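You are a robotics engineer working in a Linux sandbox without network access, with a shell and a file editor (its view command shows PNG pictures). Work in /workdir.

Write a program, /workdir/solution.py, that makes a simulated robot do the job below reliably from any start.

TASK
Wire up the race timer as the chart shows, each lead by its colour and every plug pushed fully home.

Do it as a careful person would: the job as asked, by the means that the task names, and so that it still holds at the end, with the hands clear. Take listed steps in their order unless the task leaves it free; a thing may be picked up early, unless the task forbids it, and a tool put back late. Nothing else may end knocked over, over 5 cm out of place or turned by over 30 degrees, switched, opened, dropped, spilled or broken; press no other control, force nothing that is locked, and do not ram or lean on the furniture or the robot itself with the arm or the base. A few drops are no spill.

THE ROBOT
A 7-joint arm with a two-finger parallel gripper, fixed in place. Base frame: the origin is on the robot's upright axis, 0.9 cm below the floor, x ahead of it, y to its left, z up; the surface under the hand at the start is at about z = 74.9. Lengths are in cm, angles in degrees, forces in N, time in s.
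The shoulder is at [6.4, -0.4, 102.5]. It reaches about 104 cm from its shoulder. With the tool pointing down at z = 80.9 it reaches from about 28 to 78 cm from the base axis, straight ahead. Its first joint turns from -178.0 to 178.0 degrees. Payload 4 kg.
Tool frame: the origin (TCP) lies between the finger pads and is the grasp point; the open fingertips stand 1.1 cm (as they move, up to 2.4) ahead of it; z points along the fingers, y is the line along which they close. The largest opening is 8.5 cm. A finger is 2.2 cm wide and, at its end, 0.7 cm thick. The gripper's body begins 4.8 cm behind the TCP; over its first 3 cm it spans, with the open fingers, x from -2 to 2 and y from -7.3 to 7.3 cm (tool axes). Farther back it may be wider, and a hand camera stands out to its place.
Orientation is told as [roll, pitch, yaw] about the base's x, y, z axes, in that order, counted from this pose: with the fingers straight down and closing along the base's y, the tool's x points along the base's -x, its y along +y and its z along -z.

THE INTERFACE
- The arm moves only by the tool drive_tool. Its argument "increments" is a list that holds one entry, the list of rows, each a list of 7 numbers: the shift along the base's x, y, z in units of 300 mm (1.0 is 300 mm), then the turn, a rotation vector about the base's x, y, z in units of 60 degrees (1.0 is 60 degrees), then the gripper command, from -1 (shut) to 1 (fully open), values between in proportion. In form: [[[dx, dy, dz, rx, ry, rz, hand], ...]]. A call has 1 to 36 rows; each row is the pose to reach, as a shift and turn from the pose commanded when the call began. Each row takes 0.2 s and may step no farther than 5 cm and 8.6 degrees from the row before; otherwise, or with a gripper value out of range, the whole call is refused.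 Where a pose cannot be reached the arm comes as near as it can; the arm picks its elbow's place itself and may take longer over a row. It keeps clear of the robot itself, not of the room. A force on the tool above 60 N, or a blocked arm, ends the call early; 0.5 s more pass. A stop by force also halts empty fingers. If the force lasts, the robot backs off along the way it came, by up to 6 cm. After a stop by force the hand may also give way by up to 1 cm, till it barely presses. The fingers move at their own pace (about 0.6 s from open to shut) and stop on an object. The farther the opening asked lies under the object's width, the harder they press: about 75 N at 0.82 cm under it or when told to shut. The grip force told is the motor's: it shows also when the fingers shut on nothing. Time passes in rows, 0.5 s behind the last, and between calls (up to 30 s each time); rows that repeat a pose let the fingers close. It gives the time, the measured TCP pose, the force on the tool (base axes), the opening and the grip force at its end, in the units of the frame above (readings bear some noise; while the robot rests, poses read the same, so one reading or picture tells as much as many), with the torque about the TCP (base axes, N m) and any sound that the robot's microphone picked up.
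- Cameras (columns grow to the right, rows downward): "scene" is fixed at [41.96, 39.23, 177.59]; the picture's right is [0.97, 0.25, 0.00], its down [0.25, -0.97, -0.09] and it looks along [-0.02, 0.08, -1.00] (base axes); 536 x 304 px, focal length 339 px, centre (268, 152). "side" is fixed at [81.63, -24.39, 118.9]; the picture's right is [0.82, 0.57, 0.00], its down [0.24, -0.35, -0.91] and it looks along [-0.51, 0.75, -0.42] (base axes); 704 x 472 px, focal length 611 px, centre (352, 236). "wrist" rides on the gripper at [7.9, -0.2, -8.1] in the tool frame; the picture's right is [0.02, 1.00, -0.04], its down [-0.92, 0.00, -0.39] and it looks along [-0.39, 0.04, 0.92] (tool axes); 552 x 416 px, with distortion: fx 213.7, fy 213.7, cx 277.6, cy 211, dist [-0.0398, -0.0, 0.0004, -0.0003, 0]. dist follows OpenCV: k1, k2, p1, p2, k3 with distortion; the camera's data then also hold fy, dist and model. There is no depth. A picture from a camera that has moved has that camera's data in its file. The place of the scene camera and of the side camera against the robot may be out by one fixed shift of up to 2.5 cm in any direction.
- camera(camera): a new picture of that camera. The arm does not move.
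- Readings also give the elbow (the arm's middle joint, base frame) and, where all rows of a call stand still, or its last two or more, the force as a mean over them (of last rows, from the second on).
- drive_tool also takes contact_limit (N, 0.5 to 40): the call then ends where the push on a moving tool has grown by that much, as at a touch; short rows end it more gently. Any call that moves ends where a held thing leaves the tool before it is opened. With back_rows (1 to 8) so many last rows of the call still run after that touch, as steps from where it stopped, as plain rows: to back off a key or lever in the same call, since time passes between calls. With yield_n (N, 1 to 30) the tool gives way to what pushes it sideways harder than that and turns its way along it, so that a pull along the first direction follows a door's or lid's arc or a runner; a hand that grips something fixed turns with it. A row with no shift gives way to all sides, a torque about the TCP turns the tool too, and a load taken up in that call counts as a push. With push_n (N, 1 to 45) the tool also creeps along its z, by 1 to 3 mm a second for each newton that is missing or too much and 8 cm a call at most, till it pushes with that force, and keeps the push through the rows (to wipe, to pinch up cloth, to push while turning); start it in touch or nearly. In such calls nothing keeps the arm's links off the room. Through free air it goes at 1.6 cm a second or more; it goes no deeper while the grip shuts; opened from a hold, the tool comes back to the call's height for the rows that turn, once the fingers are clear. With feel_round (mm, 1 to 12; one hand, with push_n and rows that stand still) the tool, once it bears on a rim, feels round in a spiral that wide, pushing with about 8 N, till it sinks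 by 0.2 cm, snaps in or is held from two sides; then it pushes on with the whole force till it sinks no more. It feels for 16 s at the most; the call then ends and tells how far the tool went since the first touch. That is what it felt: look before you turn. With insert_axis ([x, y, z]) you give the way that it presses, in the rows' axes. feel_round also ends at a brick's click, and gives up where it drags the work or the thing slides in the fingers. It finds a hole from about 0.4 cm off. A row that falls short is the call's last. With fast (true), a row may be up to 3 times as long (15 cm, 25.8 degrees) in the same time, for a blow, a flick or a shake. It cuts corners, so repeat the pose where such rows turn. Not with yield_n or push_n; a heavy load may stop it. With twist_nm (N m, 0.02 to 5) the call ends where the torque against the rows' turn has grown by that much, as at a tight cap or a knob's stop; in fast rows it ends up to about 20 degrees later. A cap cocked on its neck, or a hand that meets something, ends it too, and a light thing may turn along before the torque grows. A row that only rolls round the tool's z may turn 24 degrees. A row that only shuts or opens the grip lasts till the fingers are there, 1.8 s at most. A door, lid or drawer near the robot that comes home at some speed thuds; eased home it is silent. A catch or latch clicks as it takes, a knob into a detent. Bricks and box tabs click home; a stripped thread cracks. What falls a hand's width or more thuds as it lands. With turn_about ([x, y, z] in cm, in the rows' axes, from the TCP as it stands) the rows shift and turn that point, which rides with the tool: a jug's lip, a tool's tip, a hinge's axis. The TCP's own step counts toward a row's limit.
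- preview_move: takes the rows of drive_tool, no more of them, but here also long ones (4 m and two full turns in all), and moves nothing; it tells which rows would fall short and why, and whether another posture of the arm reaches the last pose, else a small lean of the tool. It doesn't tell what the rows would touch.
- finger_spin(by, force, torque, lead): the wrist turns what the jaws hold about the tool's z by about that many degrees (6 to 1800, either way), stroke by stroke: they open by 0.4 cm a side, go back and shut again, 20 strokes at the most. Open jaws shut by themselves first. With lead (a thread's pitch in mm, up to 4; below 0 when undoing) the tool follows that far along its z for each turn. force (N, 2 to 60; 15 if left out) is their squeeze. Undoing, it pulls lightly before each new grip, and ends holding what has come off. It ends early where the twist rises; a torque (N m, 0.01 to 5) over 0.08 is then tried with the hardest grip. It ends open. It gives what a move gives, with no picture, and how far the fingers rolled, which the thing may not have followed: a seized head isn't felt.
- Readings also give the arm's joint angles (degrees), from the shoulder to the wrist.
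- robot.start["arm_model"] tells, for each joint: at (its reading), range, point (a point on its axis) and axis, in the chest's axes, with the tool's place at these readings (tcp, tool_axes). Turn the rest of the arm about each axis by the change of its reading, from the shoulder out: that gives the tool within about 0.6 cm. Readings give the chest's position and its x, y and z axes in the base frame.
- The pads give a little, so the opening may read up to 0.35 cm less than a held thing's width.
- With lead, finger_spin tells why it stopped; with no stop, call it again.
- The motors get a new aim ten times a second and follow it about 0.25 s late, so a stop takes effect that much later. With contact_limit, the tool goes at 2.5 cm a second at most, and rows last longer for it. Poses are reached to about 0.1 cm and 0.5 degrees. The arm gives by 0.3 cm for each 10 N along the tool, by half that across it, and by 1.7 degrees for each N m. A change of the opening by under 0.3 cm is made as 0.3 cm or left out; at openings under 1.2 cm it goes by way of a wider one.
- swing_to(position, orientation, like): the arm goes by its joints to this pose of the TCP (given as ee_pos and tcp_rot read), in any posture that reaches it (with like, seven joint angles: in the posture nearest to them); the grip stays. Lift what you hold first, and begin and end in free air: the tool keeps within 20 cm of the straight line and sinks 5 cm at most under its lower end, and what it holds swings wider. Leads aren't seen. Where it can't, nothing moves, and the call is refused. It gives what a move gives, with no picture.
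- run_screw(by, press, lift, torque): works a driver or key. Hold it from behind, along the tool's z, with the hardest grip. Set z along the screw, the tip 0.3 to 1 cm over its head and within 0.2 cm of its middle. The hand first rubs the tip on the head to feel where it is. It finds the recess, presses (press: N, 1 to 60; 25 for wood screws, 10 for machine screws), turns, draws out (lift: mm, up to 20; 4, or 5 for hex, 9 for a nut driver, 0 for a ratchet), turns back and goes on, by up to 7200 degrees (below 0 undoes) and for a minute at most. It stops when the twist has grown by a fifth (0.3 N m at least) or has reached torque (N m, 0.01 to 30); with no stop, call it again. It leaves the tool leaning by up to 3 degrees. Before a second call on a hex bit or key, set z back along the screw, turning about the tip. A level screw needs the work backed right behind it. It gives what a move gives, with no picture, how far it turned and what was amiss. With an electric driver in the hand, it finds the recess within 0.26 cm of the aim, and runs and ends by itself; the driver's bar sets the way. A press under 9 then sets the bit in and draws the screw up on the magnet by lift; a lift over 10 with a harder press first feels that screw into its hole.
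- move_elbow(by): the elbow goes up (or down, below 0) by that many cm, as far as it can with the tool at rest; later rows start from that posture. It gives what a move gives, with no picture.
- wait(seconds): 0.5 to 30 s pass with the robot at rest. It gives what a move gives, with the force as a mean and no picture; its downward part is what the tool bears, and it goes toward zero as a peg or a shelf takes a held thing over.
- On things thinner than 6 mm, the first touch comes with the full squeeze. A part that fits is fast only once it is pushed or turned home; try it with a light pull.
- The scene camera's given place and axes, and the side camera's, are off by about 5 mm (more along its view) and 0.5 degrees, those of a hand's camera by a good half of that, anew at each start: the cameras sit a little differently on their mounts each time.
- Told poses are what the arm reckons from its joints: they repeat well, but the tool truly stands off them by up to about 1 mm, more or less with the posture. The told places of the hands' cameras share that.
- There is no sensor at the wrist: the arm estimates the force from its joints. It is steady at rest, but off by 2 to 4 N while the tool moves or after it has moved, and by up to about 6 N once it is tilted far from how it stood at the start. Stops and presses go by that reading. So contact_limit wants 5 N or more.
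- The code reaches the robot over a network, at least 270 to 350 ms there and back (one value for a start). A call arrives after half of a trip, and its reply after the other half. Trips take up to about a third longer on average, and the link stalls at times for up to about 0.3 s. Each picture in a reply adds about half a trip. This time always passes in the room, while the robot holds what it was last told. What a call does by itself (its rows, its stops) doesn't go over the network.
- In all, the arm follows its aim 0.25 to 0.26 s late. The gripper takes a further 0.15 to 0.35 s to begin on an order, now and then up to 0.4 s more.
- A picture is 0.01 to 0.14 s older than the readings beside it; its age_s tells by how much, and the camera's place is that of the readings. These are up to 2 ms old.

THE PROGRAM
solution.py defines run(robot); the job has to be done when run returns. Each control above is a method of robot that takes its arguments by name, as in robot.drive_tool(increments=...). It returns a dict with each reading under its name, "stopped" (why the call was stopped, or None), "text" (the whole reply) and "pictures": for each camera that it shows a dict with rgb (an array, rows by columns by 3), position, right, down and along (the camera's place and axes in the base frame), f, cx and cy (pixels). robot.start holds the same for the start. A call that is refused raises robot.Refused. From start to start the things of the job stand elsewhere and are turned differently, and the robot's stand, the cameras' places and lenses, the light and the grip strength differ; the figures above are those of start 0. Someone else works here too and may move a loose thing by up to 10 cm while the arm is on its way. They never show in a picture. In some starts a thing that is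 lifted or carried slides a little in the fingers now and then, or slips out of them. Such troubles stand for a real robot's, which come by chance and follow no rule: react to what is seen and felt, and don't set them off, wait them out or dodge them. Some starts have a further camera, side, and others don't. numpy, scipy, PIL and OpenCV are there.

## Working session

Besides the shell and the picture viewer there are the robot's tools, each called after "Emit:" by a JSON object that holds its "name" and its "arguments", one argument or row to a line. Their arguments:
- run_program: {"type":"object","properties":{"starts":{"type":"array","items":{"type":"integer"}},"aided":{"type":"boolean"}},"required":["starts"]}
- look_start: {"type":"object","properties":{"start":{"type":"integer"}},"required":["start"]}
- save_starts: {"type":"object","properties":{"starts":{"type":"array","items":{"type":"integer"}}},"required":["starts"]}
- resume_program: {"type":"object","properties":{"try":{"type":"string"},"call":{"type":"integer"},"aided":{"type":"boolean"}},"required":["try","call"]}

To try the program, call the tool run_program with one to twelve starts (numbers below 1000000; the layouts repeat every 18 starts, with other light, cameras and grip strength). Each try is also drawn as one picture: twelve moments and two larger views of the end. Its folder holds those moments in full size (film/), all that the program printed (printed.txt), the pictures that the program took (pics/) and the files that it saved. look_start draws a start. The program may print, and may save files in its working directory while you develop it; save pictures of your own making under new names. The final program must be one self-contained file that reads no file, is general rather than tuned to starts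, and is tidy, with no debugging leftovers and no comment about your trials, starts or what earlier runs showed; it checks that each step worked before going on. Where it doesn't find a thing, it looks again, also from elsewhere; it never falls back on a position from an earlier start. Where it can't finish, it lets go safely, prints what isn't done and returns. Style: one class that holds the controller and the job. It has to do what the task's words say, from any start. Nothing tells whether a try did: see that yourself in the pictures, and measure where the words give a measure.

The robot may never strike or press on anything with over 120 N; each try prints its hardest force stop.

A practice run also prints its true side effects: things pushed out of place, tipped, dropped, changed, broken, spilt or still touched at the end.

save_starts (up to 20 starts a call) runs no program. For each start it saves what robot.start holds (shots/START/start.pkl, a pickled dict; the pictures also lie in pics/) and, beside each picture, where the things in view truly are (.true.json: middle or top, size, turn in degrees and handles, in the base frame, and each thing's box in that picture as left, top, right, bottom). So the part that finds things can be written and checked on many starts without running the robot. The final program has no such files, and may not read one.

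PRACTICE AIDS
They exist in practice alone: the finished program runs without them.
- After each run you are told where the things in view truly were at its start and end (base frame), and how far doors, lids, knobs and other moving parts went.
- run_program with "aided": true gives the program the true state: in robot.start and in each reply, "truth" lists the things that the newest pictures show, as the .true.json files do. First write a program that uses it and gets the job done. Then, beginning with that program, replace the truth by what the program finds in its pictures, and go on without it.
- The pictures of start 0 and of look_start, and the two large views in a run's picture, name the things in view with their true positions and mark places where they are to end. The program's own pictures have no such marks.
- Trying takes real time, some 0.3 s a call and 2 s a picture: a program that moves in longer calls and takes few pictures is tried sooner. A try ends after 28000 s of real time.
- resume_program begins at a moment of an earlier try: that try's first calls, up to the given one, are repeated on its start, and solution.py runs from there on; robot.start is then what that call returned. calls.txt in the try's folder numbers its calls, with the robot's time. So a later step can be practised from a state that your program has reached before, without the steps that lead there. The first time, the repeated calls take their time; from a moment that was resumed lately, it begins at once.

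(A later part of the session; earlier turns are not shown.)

Emit:
{"name": "run_program", "arguments": {
  "starts": [2010,2011,2012,2013,2014,2015,2016,2017,2018,2019,2020,2021],
  "aided": false
}}

```text
start 2010: the program ran to its end; ended at 957 s after 426 calls; force stops 0; side effects: none; picture: runs/031_start2010/film.png
truly, at the start (base frame, cm): yellow timer lead middle [33.4, 52.9, 75.3]; yellow plug middle [27.5, 59.8, 75.7], turned -103.0 degrees; yellow plug middle [28.5, 45.2, 75.7], turned -71.0 degrees; green timer lead middle [30.1, 62.2, 75.2]; green plug middle [15.1, 63.2, 75.7], turned -18.0 degrees; green plug middle [41.3, 44.6, 75.7], turned 6.0 degrees; red timer lead middle [61.7, 22.5, 75.2]; red plug middle [62.5, 9.1, 75.7], turned -90.0 degrees; red plug middle [45.6, 25.7, 75.7], turned -42.0 degrees; blue timer lead middle [53.2, 20.5, 75.3]; blue plug middle [54.0, 12.5, 75.7], turned -35.0 degrees; blue plug middle [45.6, 17.8, 75.7], turned -31.0 degrees
truly, at the end (base frame, cm): yellow timer lead middle [20.0, 42.6, 86.6]; yellow plug middle [17.3, 46.4, 80.5], turned 28.0 degrees; yellow plug middle [22.8, 38.0, 80.6], turned 43.0 degrees; green timer lead middle [15.7, 43.2, 89.5]; green plug middle [11.8, 54.8, 79.5], turned 87.0 degrees; green plug middle [25.7, 33.6, 79.5], turned 68.0 degrees; red timer lead middle [45.1, 7.2, 84.1]; red plug middle [50.7, -4.6, 79.5], turned -57.0 degrees; red plug middle [36.9, 16.6, 79.5], turned -112.0 degrees; blue timer lead middle [43.0, 7.9, 86.7]; blue plug middle [45.2, 3.8, 80.3], turned -136.0 degrees; blue plug middle [39.8, 12.2, 80.3], turned -146.0 degrees

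start 2011: the program ran to its end; ended at 1128 s after 520 calls; force stops 0; side effects: none; picture: runs/031_start2011/film.png
truly, at the start (base frame, cm): yellow timer lead middle [59.8, 29.1, 74.5]; yellow plug middle [52.9, 31.2, 74.9], turned -53.0 degrees; yellow plug middle [56.3, 22.6, 74.9], turned -82.0 degrees; green timer lead middle [72.9, 16.0, 74.5]; green plug middle [73.9, 27.6, 74.9], turned -85.0 degrees; green plug middle [59.0, 4.2, 74.9], turned -65.0 degrees; red timer lead middle [56.3, -25.6, 74.4]; red plug middle [44.8, -32.9, 74.9], turned -135.0 degrees; red plug middle [50.3, -9.1, 74.9], turned -109.0 degrees; blue timer lead middle [54.4, -22.0, 74.5]; blue plug middle [50.7, -28.9, 74.9], turned -77.0 degrees; blue plug middle [46.4, -16.2, 74.9], turned -105.0 degrees; wiring chart middle [79.0, -7.5, 88.0], turned -94.0 degrees
truly, at the end (base frame, cm): yellow timer lead middle [45.4, 25.0, 85.4]; yellow plug middle [45.5, 29.9, 79.7], turned -19.0 degrees; yellow plug middle [43.4, 19.8, 79.7], turned -105.0 degrees; green timer lead middle [45.1, 25.2, 84.4]; green plug middle [47.5, 39.6, 78.7], turned -121.0 degrees; green plug middle [42.4, 14.6, 78.7], turned -122.0 degrees; red timer lead middle [31.0, -16.0, 80.2]; red plug middle [33.4, -30.0, 78.7], turned -91.0 degrees; red plug middle [38.4, -5.0, 78.7], turned -151.0 degrees; blue timer lead middle [37.2, -15.5, 85.5]; blue plug middle [35.4, -20.2, 79.4], turned 179.0 degrees; blue plug middle [37.4, -10.2, 79.4], turned -91.0 degrees

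start 2012: the program ran to its end; ended at 1116 s after 461 calls; force stops 0; side effects: none; picture: runs/031_start2012/film.png
truly, at the start (base frame, cm): yellow timer lead middle [54.3, 25.4, 74.5]; yellow plug middle [45.8, 29.0, 75.0], turned -79.0 degrees; yellow plug middle [52.2, 17.1, 75.0], turned -56.0 degrees; green timer lead middle [66.6, 22.0, 74.8]; green plug middle [59.1, 36.3, 75.0], turned -68.0 degrees; green plug middle [57.5, 10.0, 75.0], turned -94.0 degrees; red timer lead middle [58.1, -3.4, 74.5]; red plug middle [49.4, -18.1, 75.0], turned -87.0 degrees; red plug middle [47.7, 10.9, 75.0], turned -87.0 degrees; blue timer lead middle [59.2, -9.0, 74.8]; blue plug middle [53.6, -13.4, 75.0], turned -102.0 degrees; blue plug middle [52.3, -3.9, 75.0], turned -91.0 degrees; wiring chart middle [78.6, 19.5, 88.2], turned -83.0 degrees
truly, at the end (base frame, cm): yellow timer lead middle [37.5, 33.3, 85.8]; yellow plug middle [36.2, 38.2, 79.9], turned -121.0 degrees; yellow plug middle [36.7, 28.7, 79.9], turned -141.0 degrees; green timer lead middle [39.4, 33.8, 85.1]; green plug middle [35.6, 48.2, 78.9], turned -57.0 degrees; green plug middle [37.0, 23.3, 78.9], turned -102.0 degrees; red timer lead middle [39.7, -10.7, 83.7]; red plug middle [39.5, -22.7, 78.9], turned -77.0 degrees; red plug middle [38.1, 2.3, 78.9], turned -137.0 degrees; blue timer lead middle [39.7, -7.8, 85.8]; blue plug middle [39.0, -12.7, 79.7], turned -166.0 degrees; blue plug middle [38.4, -3.2, 79.7], turned 26.0 degrees

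start 2013: the program ran to its end; ended at 1025 s after 444 calls; force stops 0; side effects: none; picture: runs/031_start2013/film.png
truly, at the start (base frame, cm): yellow timer lead middle [50.9, 43.4, 74.8]; yellow plug middle [42.1, 40.2, 75.1], turned -51.0 degrees; yellow plug middle [50.9, 38.3, 75.1], turned -61.0 degrees; green timer lead middle [52.9, 50.6, 74.6]; green plug middle [40.7, 54.5, 75.1], turned -27.0 degrees; green plug middle [59.5, 31.7, 75.1], turned -4.0 degrees; red timer lead middle [56.0, 13.4, 74.6]; red plug middle [66.0, -5.5, 75.1], turned 11.0 degrees; red plug middle [45.5, 17.8, 75.1], turned 6.0 degrees; blue timer lead middle [59.5, -6.6, 74.7]; blue plug middle [53.1, -10.5, 75.1], turned -109.0 degrees; blue plug middle [54.2, -0.6, 75.1], turned -93.0 degrees; wiring chart middle [80.1, 19.8, 87.4], turned -86.0 degrees
truly, at the end (base frame, cm): yellow timer lead middle [32.5, 37.9, 85.6]; yellow plug middle [32.5, 43.5, 79.8], turned 4.0 degrees; yellow plug middle [34.3, 33.5, 79.9], turned 48.0 degrees; green timer lead middle [35.1, 43.2, 86.5]; green plug middle [30.7, 53.4, 78.9], turned -45.0 degrees; green plug middle [35.1, 28.4, 78.9], turned 45.0 degrees; red timer lead middle [42.7, -4.0, 83.2]; red plug middle [43.0, -16.5, 78.9], turned -65.0 degrees; red plug middle [38.6, 8.5, 78.9], turned -130.0 degrees; blue timer lead middle [41.5, -1.4, 85.4]; blue plug middle [41.3, -6.7, 79.7], turned -159.0 degrees; blue plug middle [39.5, 3.3, 79.6], turned 40.0 degrees

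start 2014: the program ran to its end; ended at 1199 s after 519 calls; force stops 0; side effects: none; picture: runs/031_start2014/film.png
truly, at the start (base frame, cm): yellow timer lead middle [29.4, 71.7, 73.9]; yellow plug middle [21.4, 66.4, 74.3], turned -29.0 degrees; yellow plug middle [36.0, 66.3, 74.3], turned 6.0 degrees; green timer lead middle [33.2, 71.1, 74.3]; green plug middle [17.4, 68.5, 74.3], turned -23.0 degrees; green plug middle [41.8, 57.7, 74.6], turned -11.0 degrees; red timer lead middle [66.1, 30.2, 74.1]; red plug middle [66.9, 12.5, 74.3], turned -52.0 degrees; red plug middle [50.2, 38.3, 74.3], turned -81.0 degrees; blue timer lead middle [64.4, 31.1, 74.2]; blue plug middle [59.9, 22.9, 74.3], turned -43.0 degrees; blue plug middle [58.3, 32.0, 74.3], turned -56.0 degrees
truly, at the end (base frame, cm): yellow timer lead middle [19.9, 53.2, 85.0]; yellow plug middle [16.7, 56.9, 79.0], turned 4.0 degrees; yellow plug middle [23.2, 48.8, 79.0], turned 10.0 degrees; green timer lead middle [21.6, 55.9, 84.4]; green plug middle [10.5, 64.7, 78.0], turned -31.0 degrees; green plug middle [26.5, 44.7, 78.0], turned -64.0 degrees; red timer lead middle [47.1, 20.6, 87.8]; red plug middle [55.0, 9.3, 78.0], turned -46.0 degrees; red plug middle [38.9, 29.3, 78.0], turned -101.0 degrees; blue timer lead middle [46.8, 21.6, 84.7]; blue plug middle [48.7, 17.1, 78.8], turned -106.0 degrees; blue plug middle [42.2, 25.2, 78.8], turned -131.0 degrees

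start 2015: the program ran to its end; ended at 1107 s after 480 calls; force stops 0; side effects: none; picture: runs/031_start2015/film.png
truly, at the start (base frame, cm): yellow timer lead middle [7.8, 75.0, 74.1]; yellow plug middle [4.6, 70.0, 74.5], turned 24.0 degrees; yellow plug middle [9.1, 68.9, 74.5], turned -41.0 degrees; green timer lead middle [22.8, 74.1, 74.1]; green plug middle [6.3, 81.7, 74.5], turned -57.0 degrees; green plug middle [28.3, 54.7, 74.5], turned -24.0 degrees; red timer lead middle [53.5, 48.5, 74.1]; red plug middle [61.5, 33.8, 74.5], turned -47.0 degrees; red plug middle [39.1, 48.6, 74.5], turned -2.0 degrees; blue timer lead middle [49.8, 39.8, 74.1]; blue plug middle [45.0, 33.2, 74.5], turned -84.0 degrees; blue plug middle [42.7, 44.4, 74.5], turned -77.0 degrees
truly, at the end (base frame, cm): yellow timer lead middle [6.3, 55.9, 85.1]; yellow plug middle [1.4, 58.4, 79.5], turned 7.0 degrees; yellow plug middle [8.9, 52.4, 79.6], turned 178.0 degrees; green timer lead middle [4.1, 58.8, 88.9]; green plug middle [-6.5, 64.6, 78.5], turned -3.0 degrees; green plug middle [13.2, 49.1, 78.5], turned 11.0 degrees; red timer lead middle [40.2, 30.0, 83.1]; red plug middle [49.4, 20.8, 78.5], turned -33.0 degrees; red plug middle [29.7, 36.2, 78.5], turned -79.0 degrees; blue timer lead middle [38.4, 31.0, 85.3]; blue plug middle [41.5, 26.9, 79.3], turned -93.0 degrees; blue plug middle [34.0, 32.8, 79.3], turned 61.0 degrees

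start 2016: the program ran to its end; ended at 1138 s after 515 calls; force stops 0; side effects: none; picture: runs/031_start2016/film.png
truly, at the start (base frame, cm): yellow timer lead middle [41.4, 62.5, 75.4]; yellow plug middle [33.5, 61.2, 75.7], turned -32.0 degrees; yellow plug middle [42.6, 54.3, 75.7], turned -38.0 degrees; green timer lead middle [33.8, 68.5, 75.2]; green plug middle [17.8, 66.9, 75.7], turned -23.0 degrees; green plug middle [38.0, 55.4, 75.7], turned -65.0 degrees; red timer lead middle [63.2, 40.7, 75.4]; red plug middle [68.1, 24.0, 75.7], turned -40.0 degrees; red plug middle [45.8, 45.3, 75.7], turned -48.0 degrees; blue timer lead middle [58.7, 39.4, 75.3]; blue plug middle [63.2, 35.3, 75.7], turned -6.0 degrees; blue plug middle [55.0, 30.9, 75.7], turned -1.0 degrees
truly, at the end (base frame, cm): yellow timer lead middle [19.2, 54.8, 86.8]; yellow plug middle [15.7, 57.9, 80.6], turned 7.0 degrees; yellow plug middle [22.8, 51.3, 80.6], turned 37.0 degrees; green timer lead middle [16.6, 55.5, 89.5]; green plug middle [8.4, 64.7, 79.6], turned -7.0 degrees; green plug middle [26.8, 47.6, 79.6], turned 7.0 degrees; red timer lead middle [52.5, 24.7, 89.5]; red plug middle [60.4, 16.4, 79.6], turned -53.0 degrees; red plug middle [42.0, 33.5, 79.6], turned -83.0 degrees; blue timer lead middle [50.7, 27.3, 86.5]; blue plug middle [53.1, 23.2, 80.4], turned -93.0 degrees; blue plug middle [46.1, 29.7, 80.4], turned -34.0 degrees

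start 2017: the program ran to its end; ended at 1153 s after 519 calls; force stops 0; side effects: none; picture: runs/031_start2017/film.png
truly, at the start (base frame, cm): yellow timer lead middle [24.0, 62.0, 74.3]; yellow plug middle [16.8, 58.2, 74.7], turned -17.0 degrees; yellow plug middle [27.1, 54.8, 74.7], turned -25.0 degrees; green timer lead middle [28.0, 65.4, 74.3]; green plug middle [13.6, 70.7, 74.7], turned -53.0 degrees; green plug middle [34.6, 49.8, 74.7], turned -46.0 degrees; red timer lead middle [61.5, 41.2, 74.3]; red plug middle [62.1, 23.5, 74.7], turned -46.0 degrees; red plug middle [45.4, 46.2, 74.7], turned -51.0 degrees; blue timer lead middle [62.5, 39.3, 74.3]; blue plug middle [57.9, 32.7, 74.7], turned -83.0 degrees; blue plug middle [55.5, 43.6, 74.7], turned -75.0 degrees
truly, at the end (base frame, cm): yellow timer lead middle [14.0, 50.2, 85.6]; yellow plug middle [10.2, 53.4, 79.5], turned 16.0 degrees; yellow plug middle [18.1, 47.1, 79.6], turned 40.0 degrees; green timer lead middle [11.7, 53.6, 83.5]; green plug middle [2.4, 59.6, 78.6], turned -19.0 degrees; green plug middle [22.2, 43.7, 78.6], turned 16.0 degrees; red timer lead middle [47.3, 22.1, 88.6]; red plug middle [57.7, 15.1, 78.6], turned -44.0 degrees; red plug middle [38.0, 31.0, 78.6], turned -89.0 degrees; blue timer lead middle [47.4, 25.3, 85.2]; blue plug middle [49.9, 21.4, 79.3], turned -89.0 degrees; blue plug middle [42.1, 27.7, 79.3], turned -124.0 degrees

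start 2018: the program ran to its end; ended at 1084 s after 464 calls; force stops 0; side effects: none; picture: runs/031_start2018/film.png
truly, at the start (base frame, cm): yellow timer lead middle [39.9, 65.6, 74.6]; yellow plug middle [33.5, 65.6, 75.0], turned -22.0 degrees; yellow plug middle [37.9, 59.7, 75.0], turned -89.0 degrees; green timer lead middle [43.0, 61.5, 74.6]; green plug middle [32.3, 78.4, 75.0], turned -114.0 degrees; green plug middle [37.0, 49.2, 75.0], turned -110.0 degrees; red timer lead middle [68.3, 27.9, 74.6]; red plug middle [69.1, 10.9, 75.0], turned -68.0 degrees; red plug middle [53.2, 34.9, 75.0], turned -50.0 degrees; blue timer lead middle [58.8, 27.2, 74.6]; blue plug middle [56.4, 20.9, 75.0], turned -85.0 degrees; blue plug middle [50.7, 28.7, 75.0], turned -54.0 degrees
truly, at the end (base frame, cm): yellow timer lead middle [25.3, 52.8, 85.5]; yellow plug middle [21.8, 57.1, 79.7], turned -89.0 degrees; yellow plug middle [27.3, 48.1, 79.7], turned -98.0 degrees; green timer lead middle [25.7, 56.4, 87.5]; green plug middle [16.7, 65.6, 78.7], turned -53.0 degrees; green plug middle [30.0, 43.7, 78.7], turned -79.0 degrees; red timer lead middle [48.9, 17.4, 83.6]; red plug middle [53.6, 5.0, 78.7], turned -49.0 degrees; red plug middle [40.3, 26.9, 78.7], turned -99.0 degrees; blue timer lead middle [46.8, 19.0, 85.0]; blue plug middle [48.4, 13.5, 79.5], turned -113.0 degrees; blue plug middle [43.0, 22.5, 79.5], turned 41.0 degrees

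start 2019: the program ran to its end; ended at 989 s after 451 calls; force stops 0; side effects: none; picture: runs/031_start2019/film.png
truly, at the start (base frame, cm): yellow timer lead middle [33.2, 62.2, 75.1]; yellow plug middle [23.8, 63.9, 75.5], turned -83.0 degrees; yellow plug middle [32.7, 54.7, 75.5], turned -54.0 degrees; green timer lead middle [32.8, 67.0, 75.0]; green plug middle [16.9, 68.9, 75.5], turned -28.0 degrees; green plug middle [35.9, 51.1, 75.5], turned -53.0 degrees; red timer lead middle [64.1, 36.1, 75.0]; red plug middle [72.1, 19.2, 75.5], turned -29.0 degrees; red plug middle [46.8, 38.9, 75.5], turned -37.0 degrees; blue timer lead middle [60.9, 31.7, 75.1]; blue plug middle [60.9, 23.4, 75.5], turned -46.0 degrees; blue plug middle [52.4, 31.6, 75.5], turned -44.0 degrees
truly, at the end (base frame, cm): yellow timer lead middle [16.5, 51.0, 86.5]; yellow plug middle [12.9, 53.7, 80.4], turned 18.0 degrees; yellow plug middle [20.8, 47.9, 80.4], turned 43.0 degrees; green timer lead middle [15.2, 52.9, 89.8]; green plug middle [4.8, 59.7, 79.4], turned 0.0 degrees; green plug middle [25.1, 44.7, 79.5], turned 13.0 degrees; red timer lead middle [49.8, 23.1, 88.7]; red plug middle [61.9, 17.4, 79.4], turned -51.0 degrees; red plug middle [41.6, 32.5, 79.4], turned -87.0 degrees; blue timer lead middle [49.8, 26.8, 86.5]; blue plug middle [53.8, 23.4, 80.2], turned 15.0 degrees; blue plug middle [45.9, 29.3, 80.2], turned 18.0 degrees

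start 2020: the program ran to its end; ended at 1227 s after 548 calls; force stops 0; side effects: none; picture: runs/031_start2020/film.png
truly, at the start (base frame, cm): yellow timer lead middle [35.9, 71.7, 74.5]; yellow plug middle [29.6, 72.2, 74.9], turned -31.0 degrees; yellow plug middle [33.4, 64.3, 74.9], turned -67.0 degrees; green timer lead middle [32.6, 77.1, 74.4]; green plug middle [19.4, 77.4, 74.9], turned -5.0 degrees; green plug middle [40.8, 58.9, 74.9], turned -5.0 degrees; red timer lead middle [59.4, 42.1, 74.4]; red plug middle [62.9, 25.1, 74.9], turned -40.0 degrees; red plug middle [43.5, 43.0, 74.9], turned -32.0 degrees; blue timer lead middle [58.2, 39.6, 74.5]; blue plug middle [57.5, 32.1, 74.9], turned -36.0 degrees; blue plug middle [51.0, 36.5, 74.9], turned -34.0 degrees
truly, at the end (base frame, cm): yellow timer lead middle [18.8, 57.8, 85.6]; yellow plug middle [15.3, 61.2, 79.6], turned -1.0 degrees; yellow plug middle [21.9, 53.5, 79.6], turned 12.0 degrees; green timer lead middle [20.6, 61.5, 87.7]; green plug middle [8.7, 68.7, 78.7], turned -30.0 degrees; green plug middle [25.4, 49.6, 78.7], turned -69.0 degrees; red timer lead middle [44.6, 23.0, 87.7]; red plug middle [55.3, 15.1, 78.7], turned -44.0 degrees; red plug middle [38.6, 34.3, 78.7], turned -99.0 degrees; blue timer lead middle [45.9, 26.9, 85.7]; blue plug middle [48.7, 22.7, 79.4], turned -58.0 degrees; blue plug middle [42.1, 30.3, 79.4], turned 1.0 degrees

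start 2021: the program ran to its end; ended at 1072 s after 468 calls; force stops 0; side effects: none; picture: runs/031_start2021/film.png
truly, at the start (base frame, cm): yellow timer lead middle [40.7, 43.7, 74.4]; yellow plug middle [36.1, 48.7, 74.8], turned -115.0 degrees; yellow plug middle [34.0, 44.8, 74.8], turned -134.0 degrees; green timer lead middle [49.3, 53.9, 74.3]; green plug middle [34.4, 59.2, 74.8], turned -47.0 degrees; green plug middle [51.9, 35.8, 74.8], turned -5.0 degrees; red timer lead middle [65.3, 16.8, 74.4]; red plug middle [61.3, 0.5, 74.8], turned -72.0 degrees; red plug middle [52.4, 23.8, 74.8], turned -62.0 degrees; blue timer lead middle [61.6, 19.5, 74.4]; blue plug middle [63.1, 13.2, 74.8], turned -47.0 degrees; blue plug middle [52.9, 16.6, 74.8], turned -34.0 degrees
truly, at the end (base frame, cm): yellow timer lead middle [25.0, 41.2, 85.9]; yellow plug middle [21.4, 44.9, 79.8], turned -141.0 degrees; yellow plug middle [26.7, 37.0, 79.8], turned -135.0 degrees; green timer lead middle [25.9, 43.7, 87.1]; green plug middle [15.8, 53.2, 78.7], turned -56.0 degrees; green plug middle [29.9, 32.5, 78.7], turned 14.0 degrees; red timer lead middle [48.0, 4.9, 85.5]; red plug middle [55.8, -5.5, 78.7], turned 52.0 degrees; red plug middle [41.7, 15.1, 78.7], turned 13.0 degrees; blue timer lead middle [47.9, 6.2, 85.9]; blue plug middle [50.1, 2.7, 79.6], turned -179.0 degrees; blue plug middle [44.8, 10.6, 79.6], turned -149.0 degrees
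```

```bash
cd /workdir && ls runs/031_start2011 runs/031_start2011/film | head -50; ls runs/031_start2011/pics | head -12; cat > t40.py <<'EOF'
import numpy as np
# yellow x2, green x2, red x2, blue x2 at the end, as reported by the run
D={2010:[[17.3,46.4,80.5],[22.8,38.0,80.6],[11.8,54.8,79.5],[25.7,33.6,79.5],[50.7,-4.6,79.5],[36.9,16.6,79.5],[45.2,3.8,80.3],[39.8,12.2,80.3]],
2011:[[45.5,29.9,79.7],[43.4,19.8,79.7],[47.5,39.6,78.7],[42.4,14.6,78.7],[33.4,-30.0,78.7],[38.4,-5.0,78.7],[35.4,-20.2,79.4],[37.4,-10.2,79.4]],
2012:[[36.2,38.2,79.9],[36.7,28.7,79.9],[35.6,48.2,78.9],[37.0,23.3,78.9],[39.5,-22.7,78.9],[38.1,2.3,78.9],[39.0,-12.7,79.7],[38.4,-3.2,79.7]],
2013:[[32.5,43.5,79.8],[34.3,33.5,79.9],[30.7,53.4,78.9],[35.1,28.4,78.9],[43.0,-16.5,78.9],[38.6,8.5,78.9],[41.3,-6.7,79.7],[39.5,3.3,79.6]],
2014:[[16.7,56.9,79.0],[23.2,48.8,79.0],[10.5,64.7,78.0],[26.5,44.7,78.0],[55.0,9.3,78.0],[38.9,29.3,78.0],[48.7,17.1,78.8],[42.2,25.2,78.8]],
2015:[[1.4,58.4,79.5],[8.9,52.4,79.6],[-6.5,64.6,78.5],[13.2,49.1,78.5],[49.4,20.8,78.5],[29.7,36.2,78.5],[41.5,26.9,79.3],[34.0,32.8,79.3]],
2016:[[15.7,57.9,80.6],[22.8,51.3,80.6],[8.4,64.7,79.6],[26.8,47.6,79.6],[60.4,16.4,79.6],[42.0,33.5,79.6],[53.1,23.2,80.4],[46.1,29.7,80.4]],
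2017:[[10.2,53.4,79.5],[18.1,47.1,79.6],[2.4,59.6,78.6],[22.2,43.7,78.6],[57.7,15.1,78.6],[38.0,31.0,78.6],[49.9,21.4,79.3],[42.1,27.7,79.3]],
2018:[[21.8,57.1,79.7],[27.3,48.1,79.7],[16.7,65.6,78.7],[30.0,43.7,78.7],[53.6,5.0,78.7],[40.3,26.9,78.7],[48.4,13.5,79.5],[43.0,22.5,79.5]],
2019:[[12.9,53.7,80.4],[20.8,47.9,80.4],[4.8,59.7,79.4],[25.1,44.7,79.5],[61.9,17.4,79.4],[41.6,32.5,79.4],[53.8,23.4,80.2],[45.9,29.3,80.2]],
2020:[[15.3,61.2,79.6],[21.9,53.5,79.6],[8.7,68.7,78.7],[25.4,49.6,78.7],[55.3,15.1,78.7],[38.6,34.3,78.7],[48.7,22.7,79.4],[42.1,30.3,79.4]],
2021:[[21.4,44.9,79.8],[26.7,37.0,79.8],[15.8,53.2,78.7],[29.9,32.5,78.7],[55.8,-5.5,78.7],[41.7,15.1,78.7],[50.1,2.7,79.6],[44.8,10.6,79.6]]}
np.set_printoptions(precision=1,suppress=True,linewidth=200)
for k,P in D.items():
    P=np.array(P); m=P[:,:2].mean(0); w=P[2,:2]-P[4,:2]; w/=np.linalg.norm(w)
    print(k,'along',(P[:,:2]-m)@w,'off line %.2f'%np.abs((P[:,:2]-m)@[w[1],-w[0]]).max(),'dz',P[:,2]-P[2:6,2].min())
EOF
python3 t40.py
```

```text
runs/031_start2011:
calls.txt
film
film.png
pics
printed.txt
solution.py

runs/031_start2011/film:
00_0s.png
01_46s.png
02_83s.png
03_122s.png
04_182s.png
05_251s.png
06_402s.png
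07_563s.png
08_734s.png
09_865s.png
10_1014s.png
11_1128s.png
000_scene.json
000_scene.png
000_side.json
000_side.png
000_wrist.json
000_wrist.png
004_wrist.json
004_wrist.png
008_wrist.json
008_wrist.png
012_wrist.json
012_wrist.png
2010 along [ 25.5  15.4  35.5  10.2 -35.5 -10.2 -25.4 -15.5] off line 0.06 dz [1.  1.1 0.  0.  0.  0.  0.8 0.8]
2011 along [ 25.6  15.3  35.5  10.  -35.5 -10.  -25.5 -15.3] off line 0.06 dz [1.  1.  0.  0.  0.  0.  0.7 0.7]
2012 along [ 25.5  16.   35.5  10.6 -35.5 -10.5 -25.5 -16. ] off line 0.04 dz [1.  1.  0.  0.  0.  0.  0.8 0.8]
2013 along [ 25.5  15.3  35.5  10.1 -35.5 -10.1 -25.5 -15.4] off line 0.08 dz [0.9 1.  0.  0.  0.  0.  0.8 0.7]
2014 along [ 25.5  15.2  35.5   9.9 -35.6  -9.9 -25.5 -15.1] off line 0.03 dz [1.  1.  0.  0.  0.  0.  0.8 0.8]
2015 along [ 25.5  15.9  35.5  10.5 -35.5 -10.5 -25.5 -16. ] off line 0.07 dz [1.  1.1 0.  0.  0.  0.  0.8 0.8]
2016 along [ 25.5  15.8  35.5  10.4 -35.5 -10.3 -25.5 -15.9] off line 0.02 dz [1.  1.  0.  0.  0.  0.  0.8 0.8]
2017 along [ 25.5  15.4  35.5  10.1 -35.5 -10.2 -25.5 -15.4] off line 0.07 dz [0.9 1.  0.  0.  0.  0.  0.7 0.7]
2018 along [ 25.6  15.   35.5   9.8 -35.5  -9.9 -25.5 -15. ] off line 0.06 dz [1.  1.  0.  0.  0.  0.  0.8 0.8]
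2019 along [ 25.4  15.6  35.5  10.3 -35.5 -10.2 -25.5 -15.6] off line 0.03 dz [1.  1.  0.  0.1 0.  0.  0.8 0.8]
2020 along [ 25.5  15.4  35.5  10.1 -35.5 -10.1 -25.5 -15.4] off line 0.05 dz [0.9 0.9 0.  0.  0.  0.  0.7 0.7]
2021 along [ 25.5  16.   35.5  10.5 -35.5 -10.5 -25.5 -16. ] off line 0.07 dz [1.1 1.1 0.  0.  0.  0.  0.9 0.9]
```

View /workdir/runs/031_start2011/film.png

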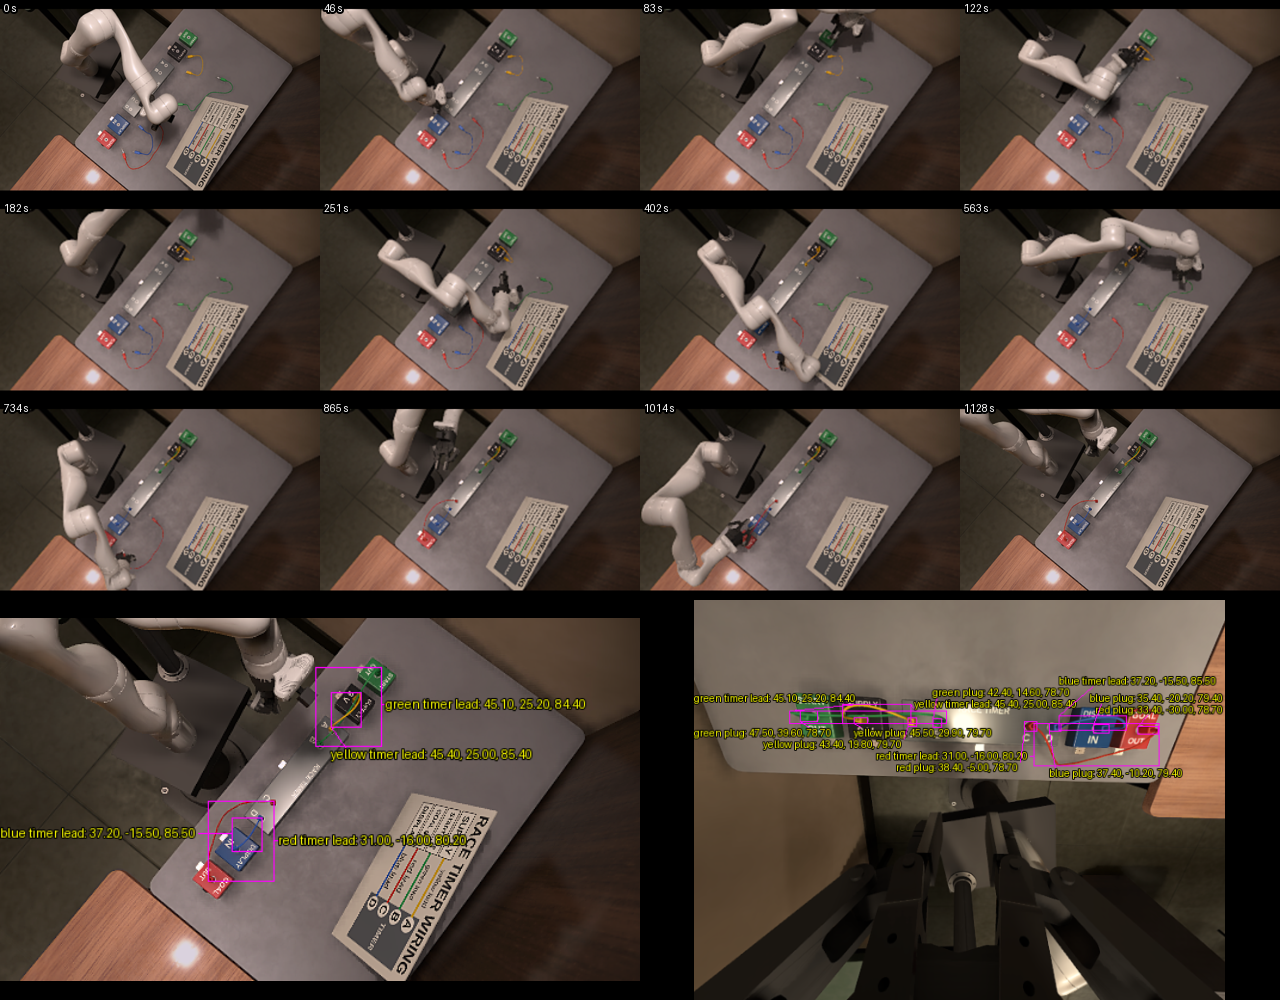

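```bash
cd /workdir && cat > t41.py <<'EOF'
import glob,sys
from PIL import Image, ImageDraw
ds=sorted(glob.glob(sys.argv[1])); W=Image.new('RGB',(4*400,3*260))
for i,d in enumerate(ds):
    f=sorted(glob.glob(d+'/pics/*_wrist.png'))[int(sys.argv[2])]
    im=Image.open(f).convert('RGB').crop((76,30,476,290)); ImageDraw.Draw(im).text((2,2),d.split('start')[1],fill='yellow'); W.paste(im,(i%4*400,i//4*260))
W.save('v/b.png')
EOF
python3 t41.py 'runs/031_*' 2; cat runs/031_*/printed.txt; md5sum solution.py
```

```text
f6f7c184b22b7e87a9591a23721e8254  solution.py
```

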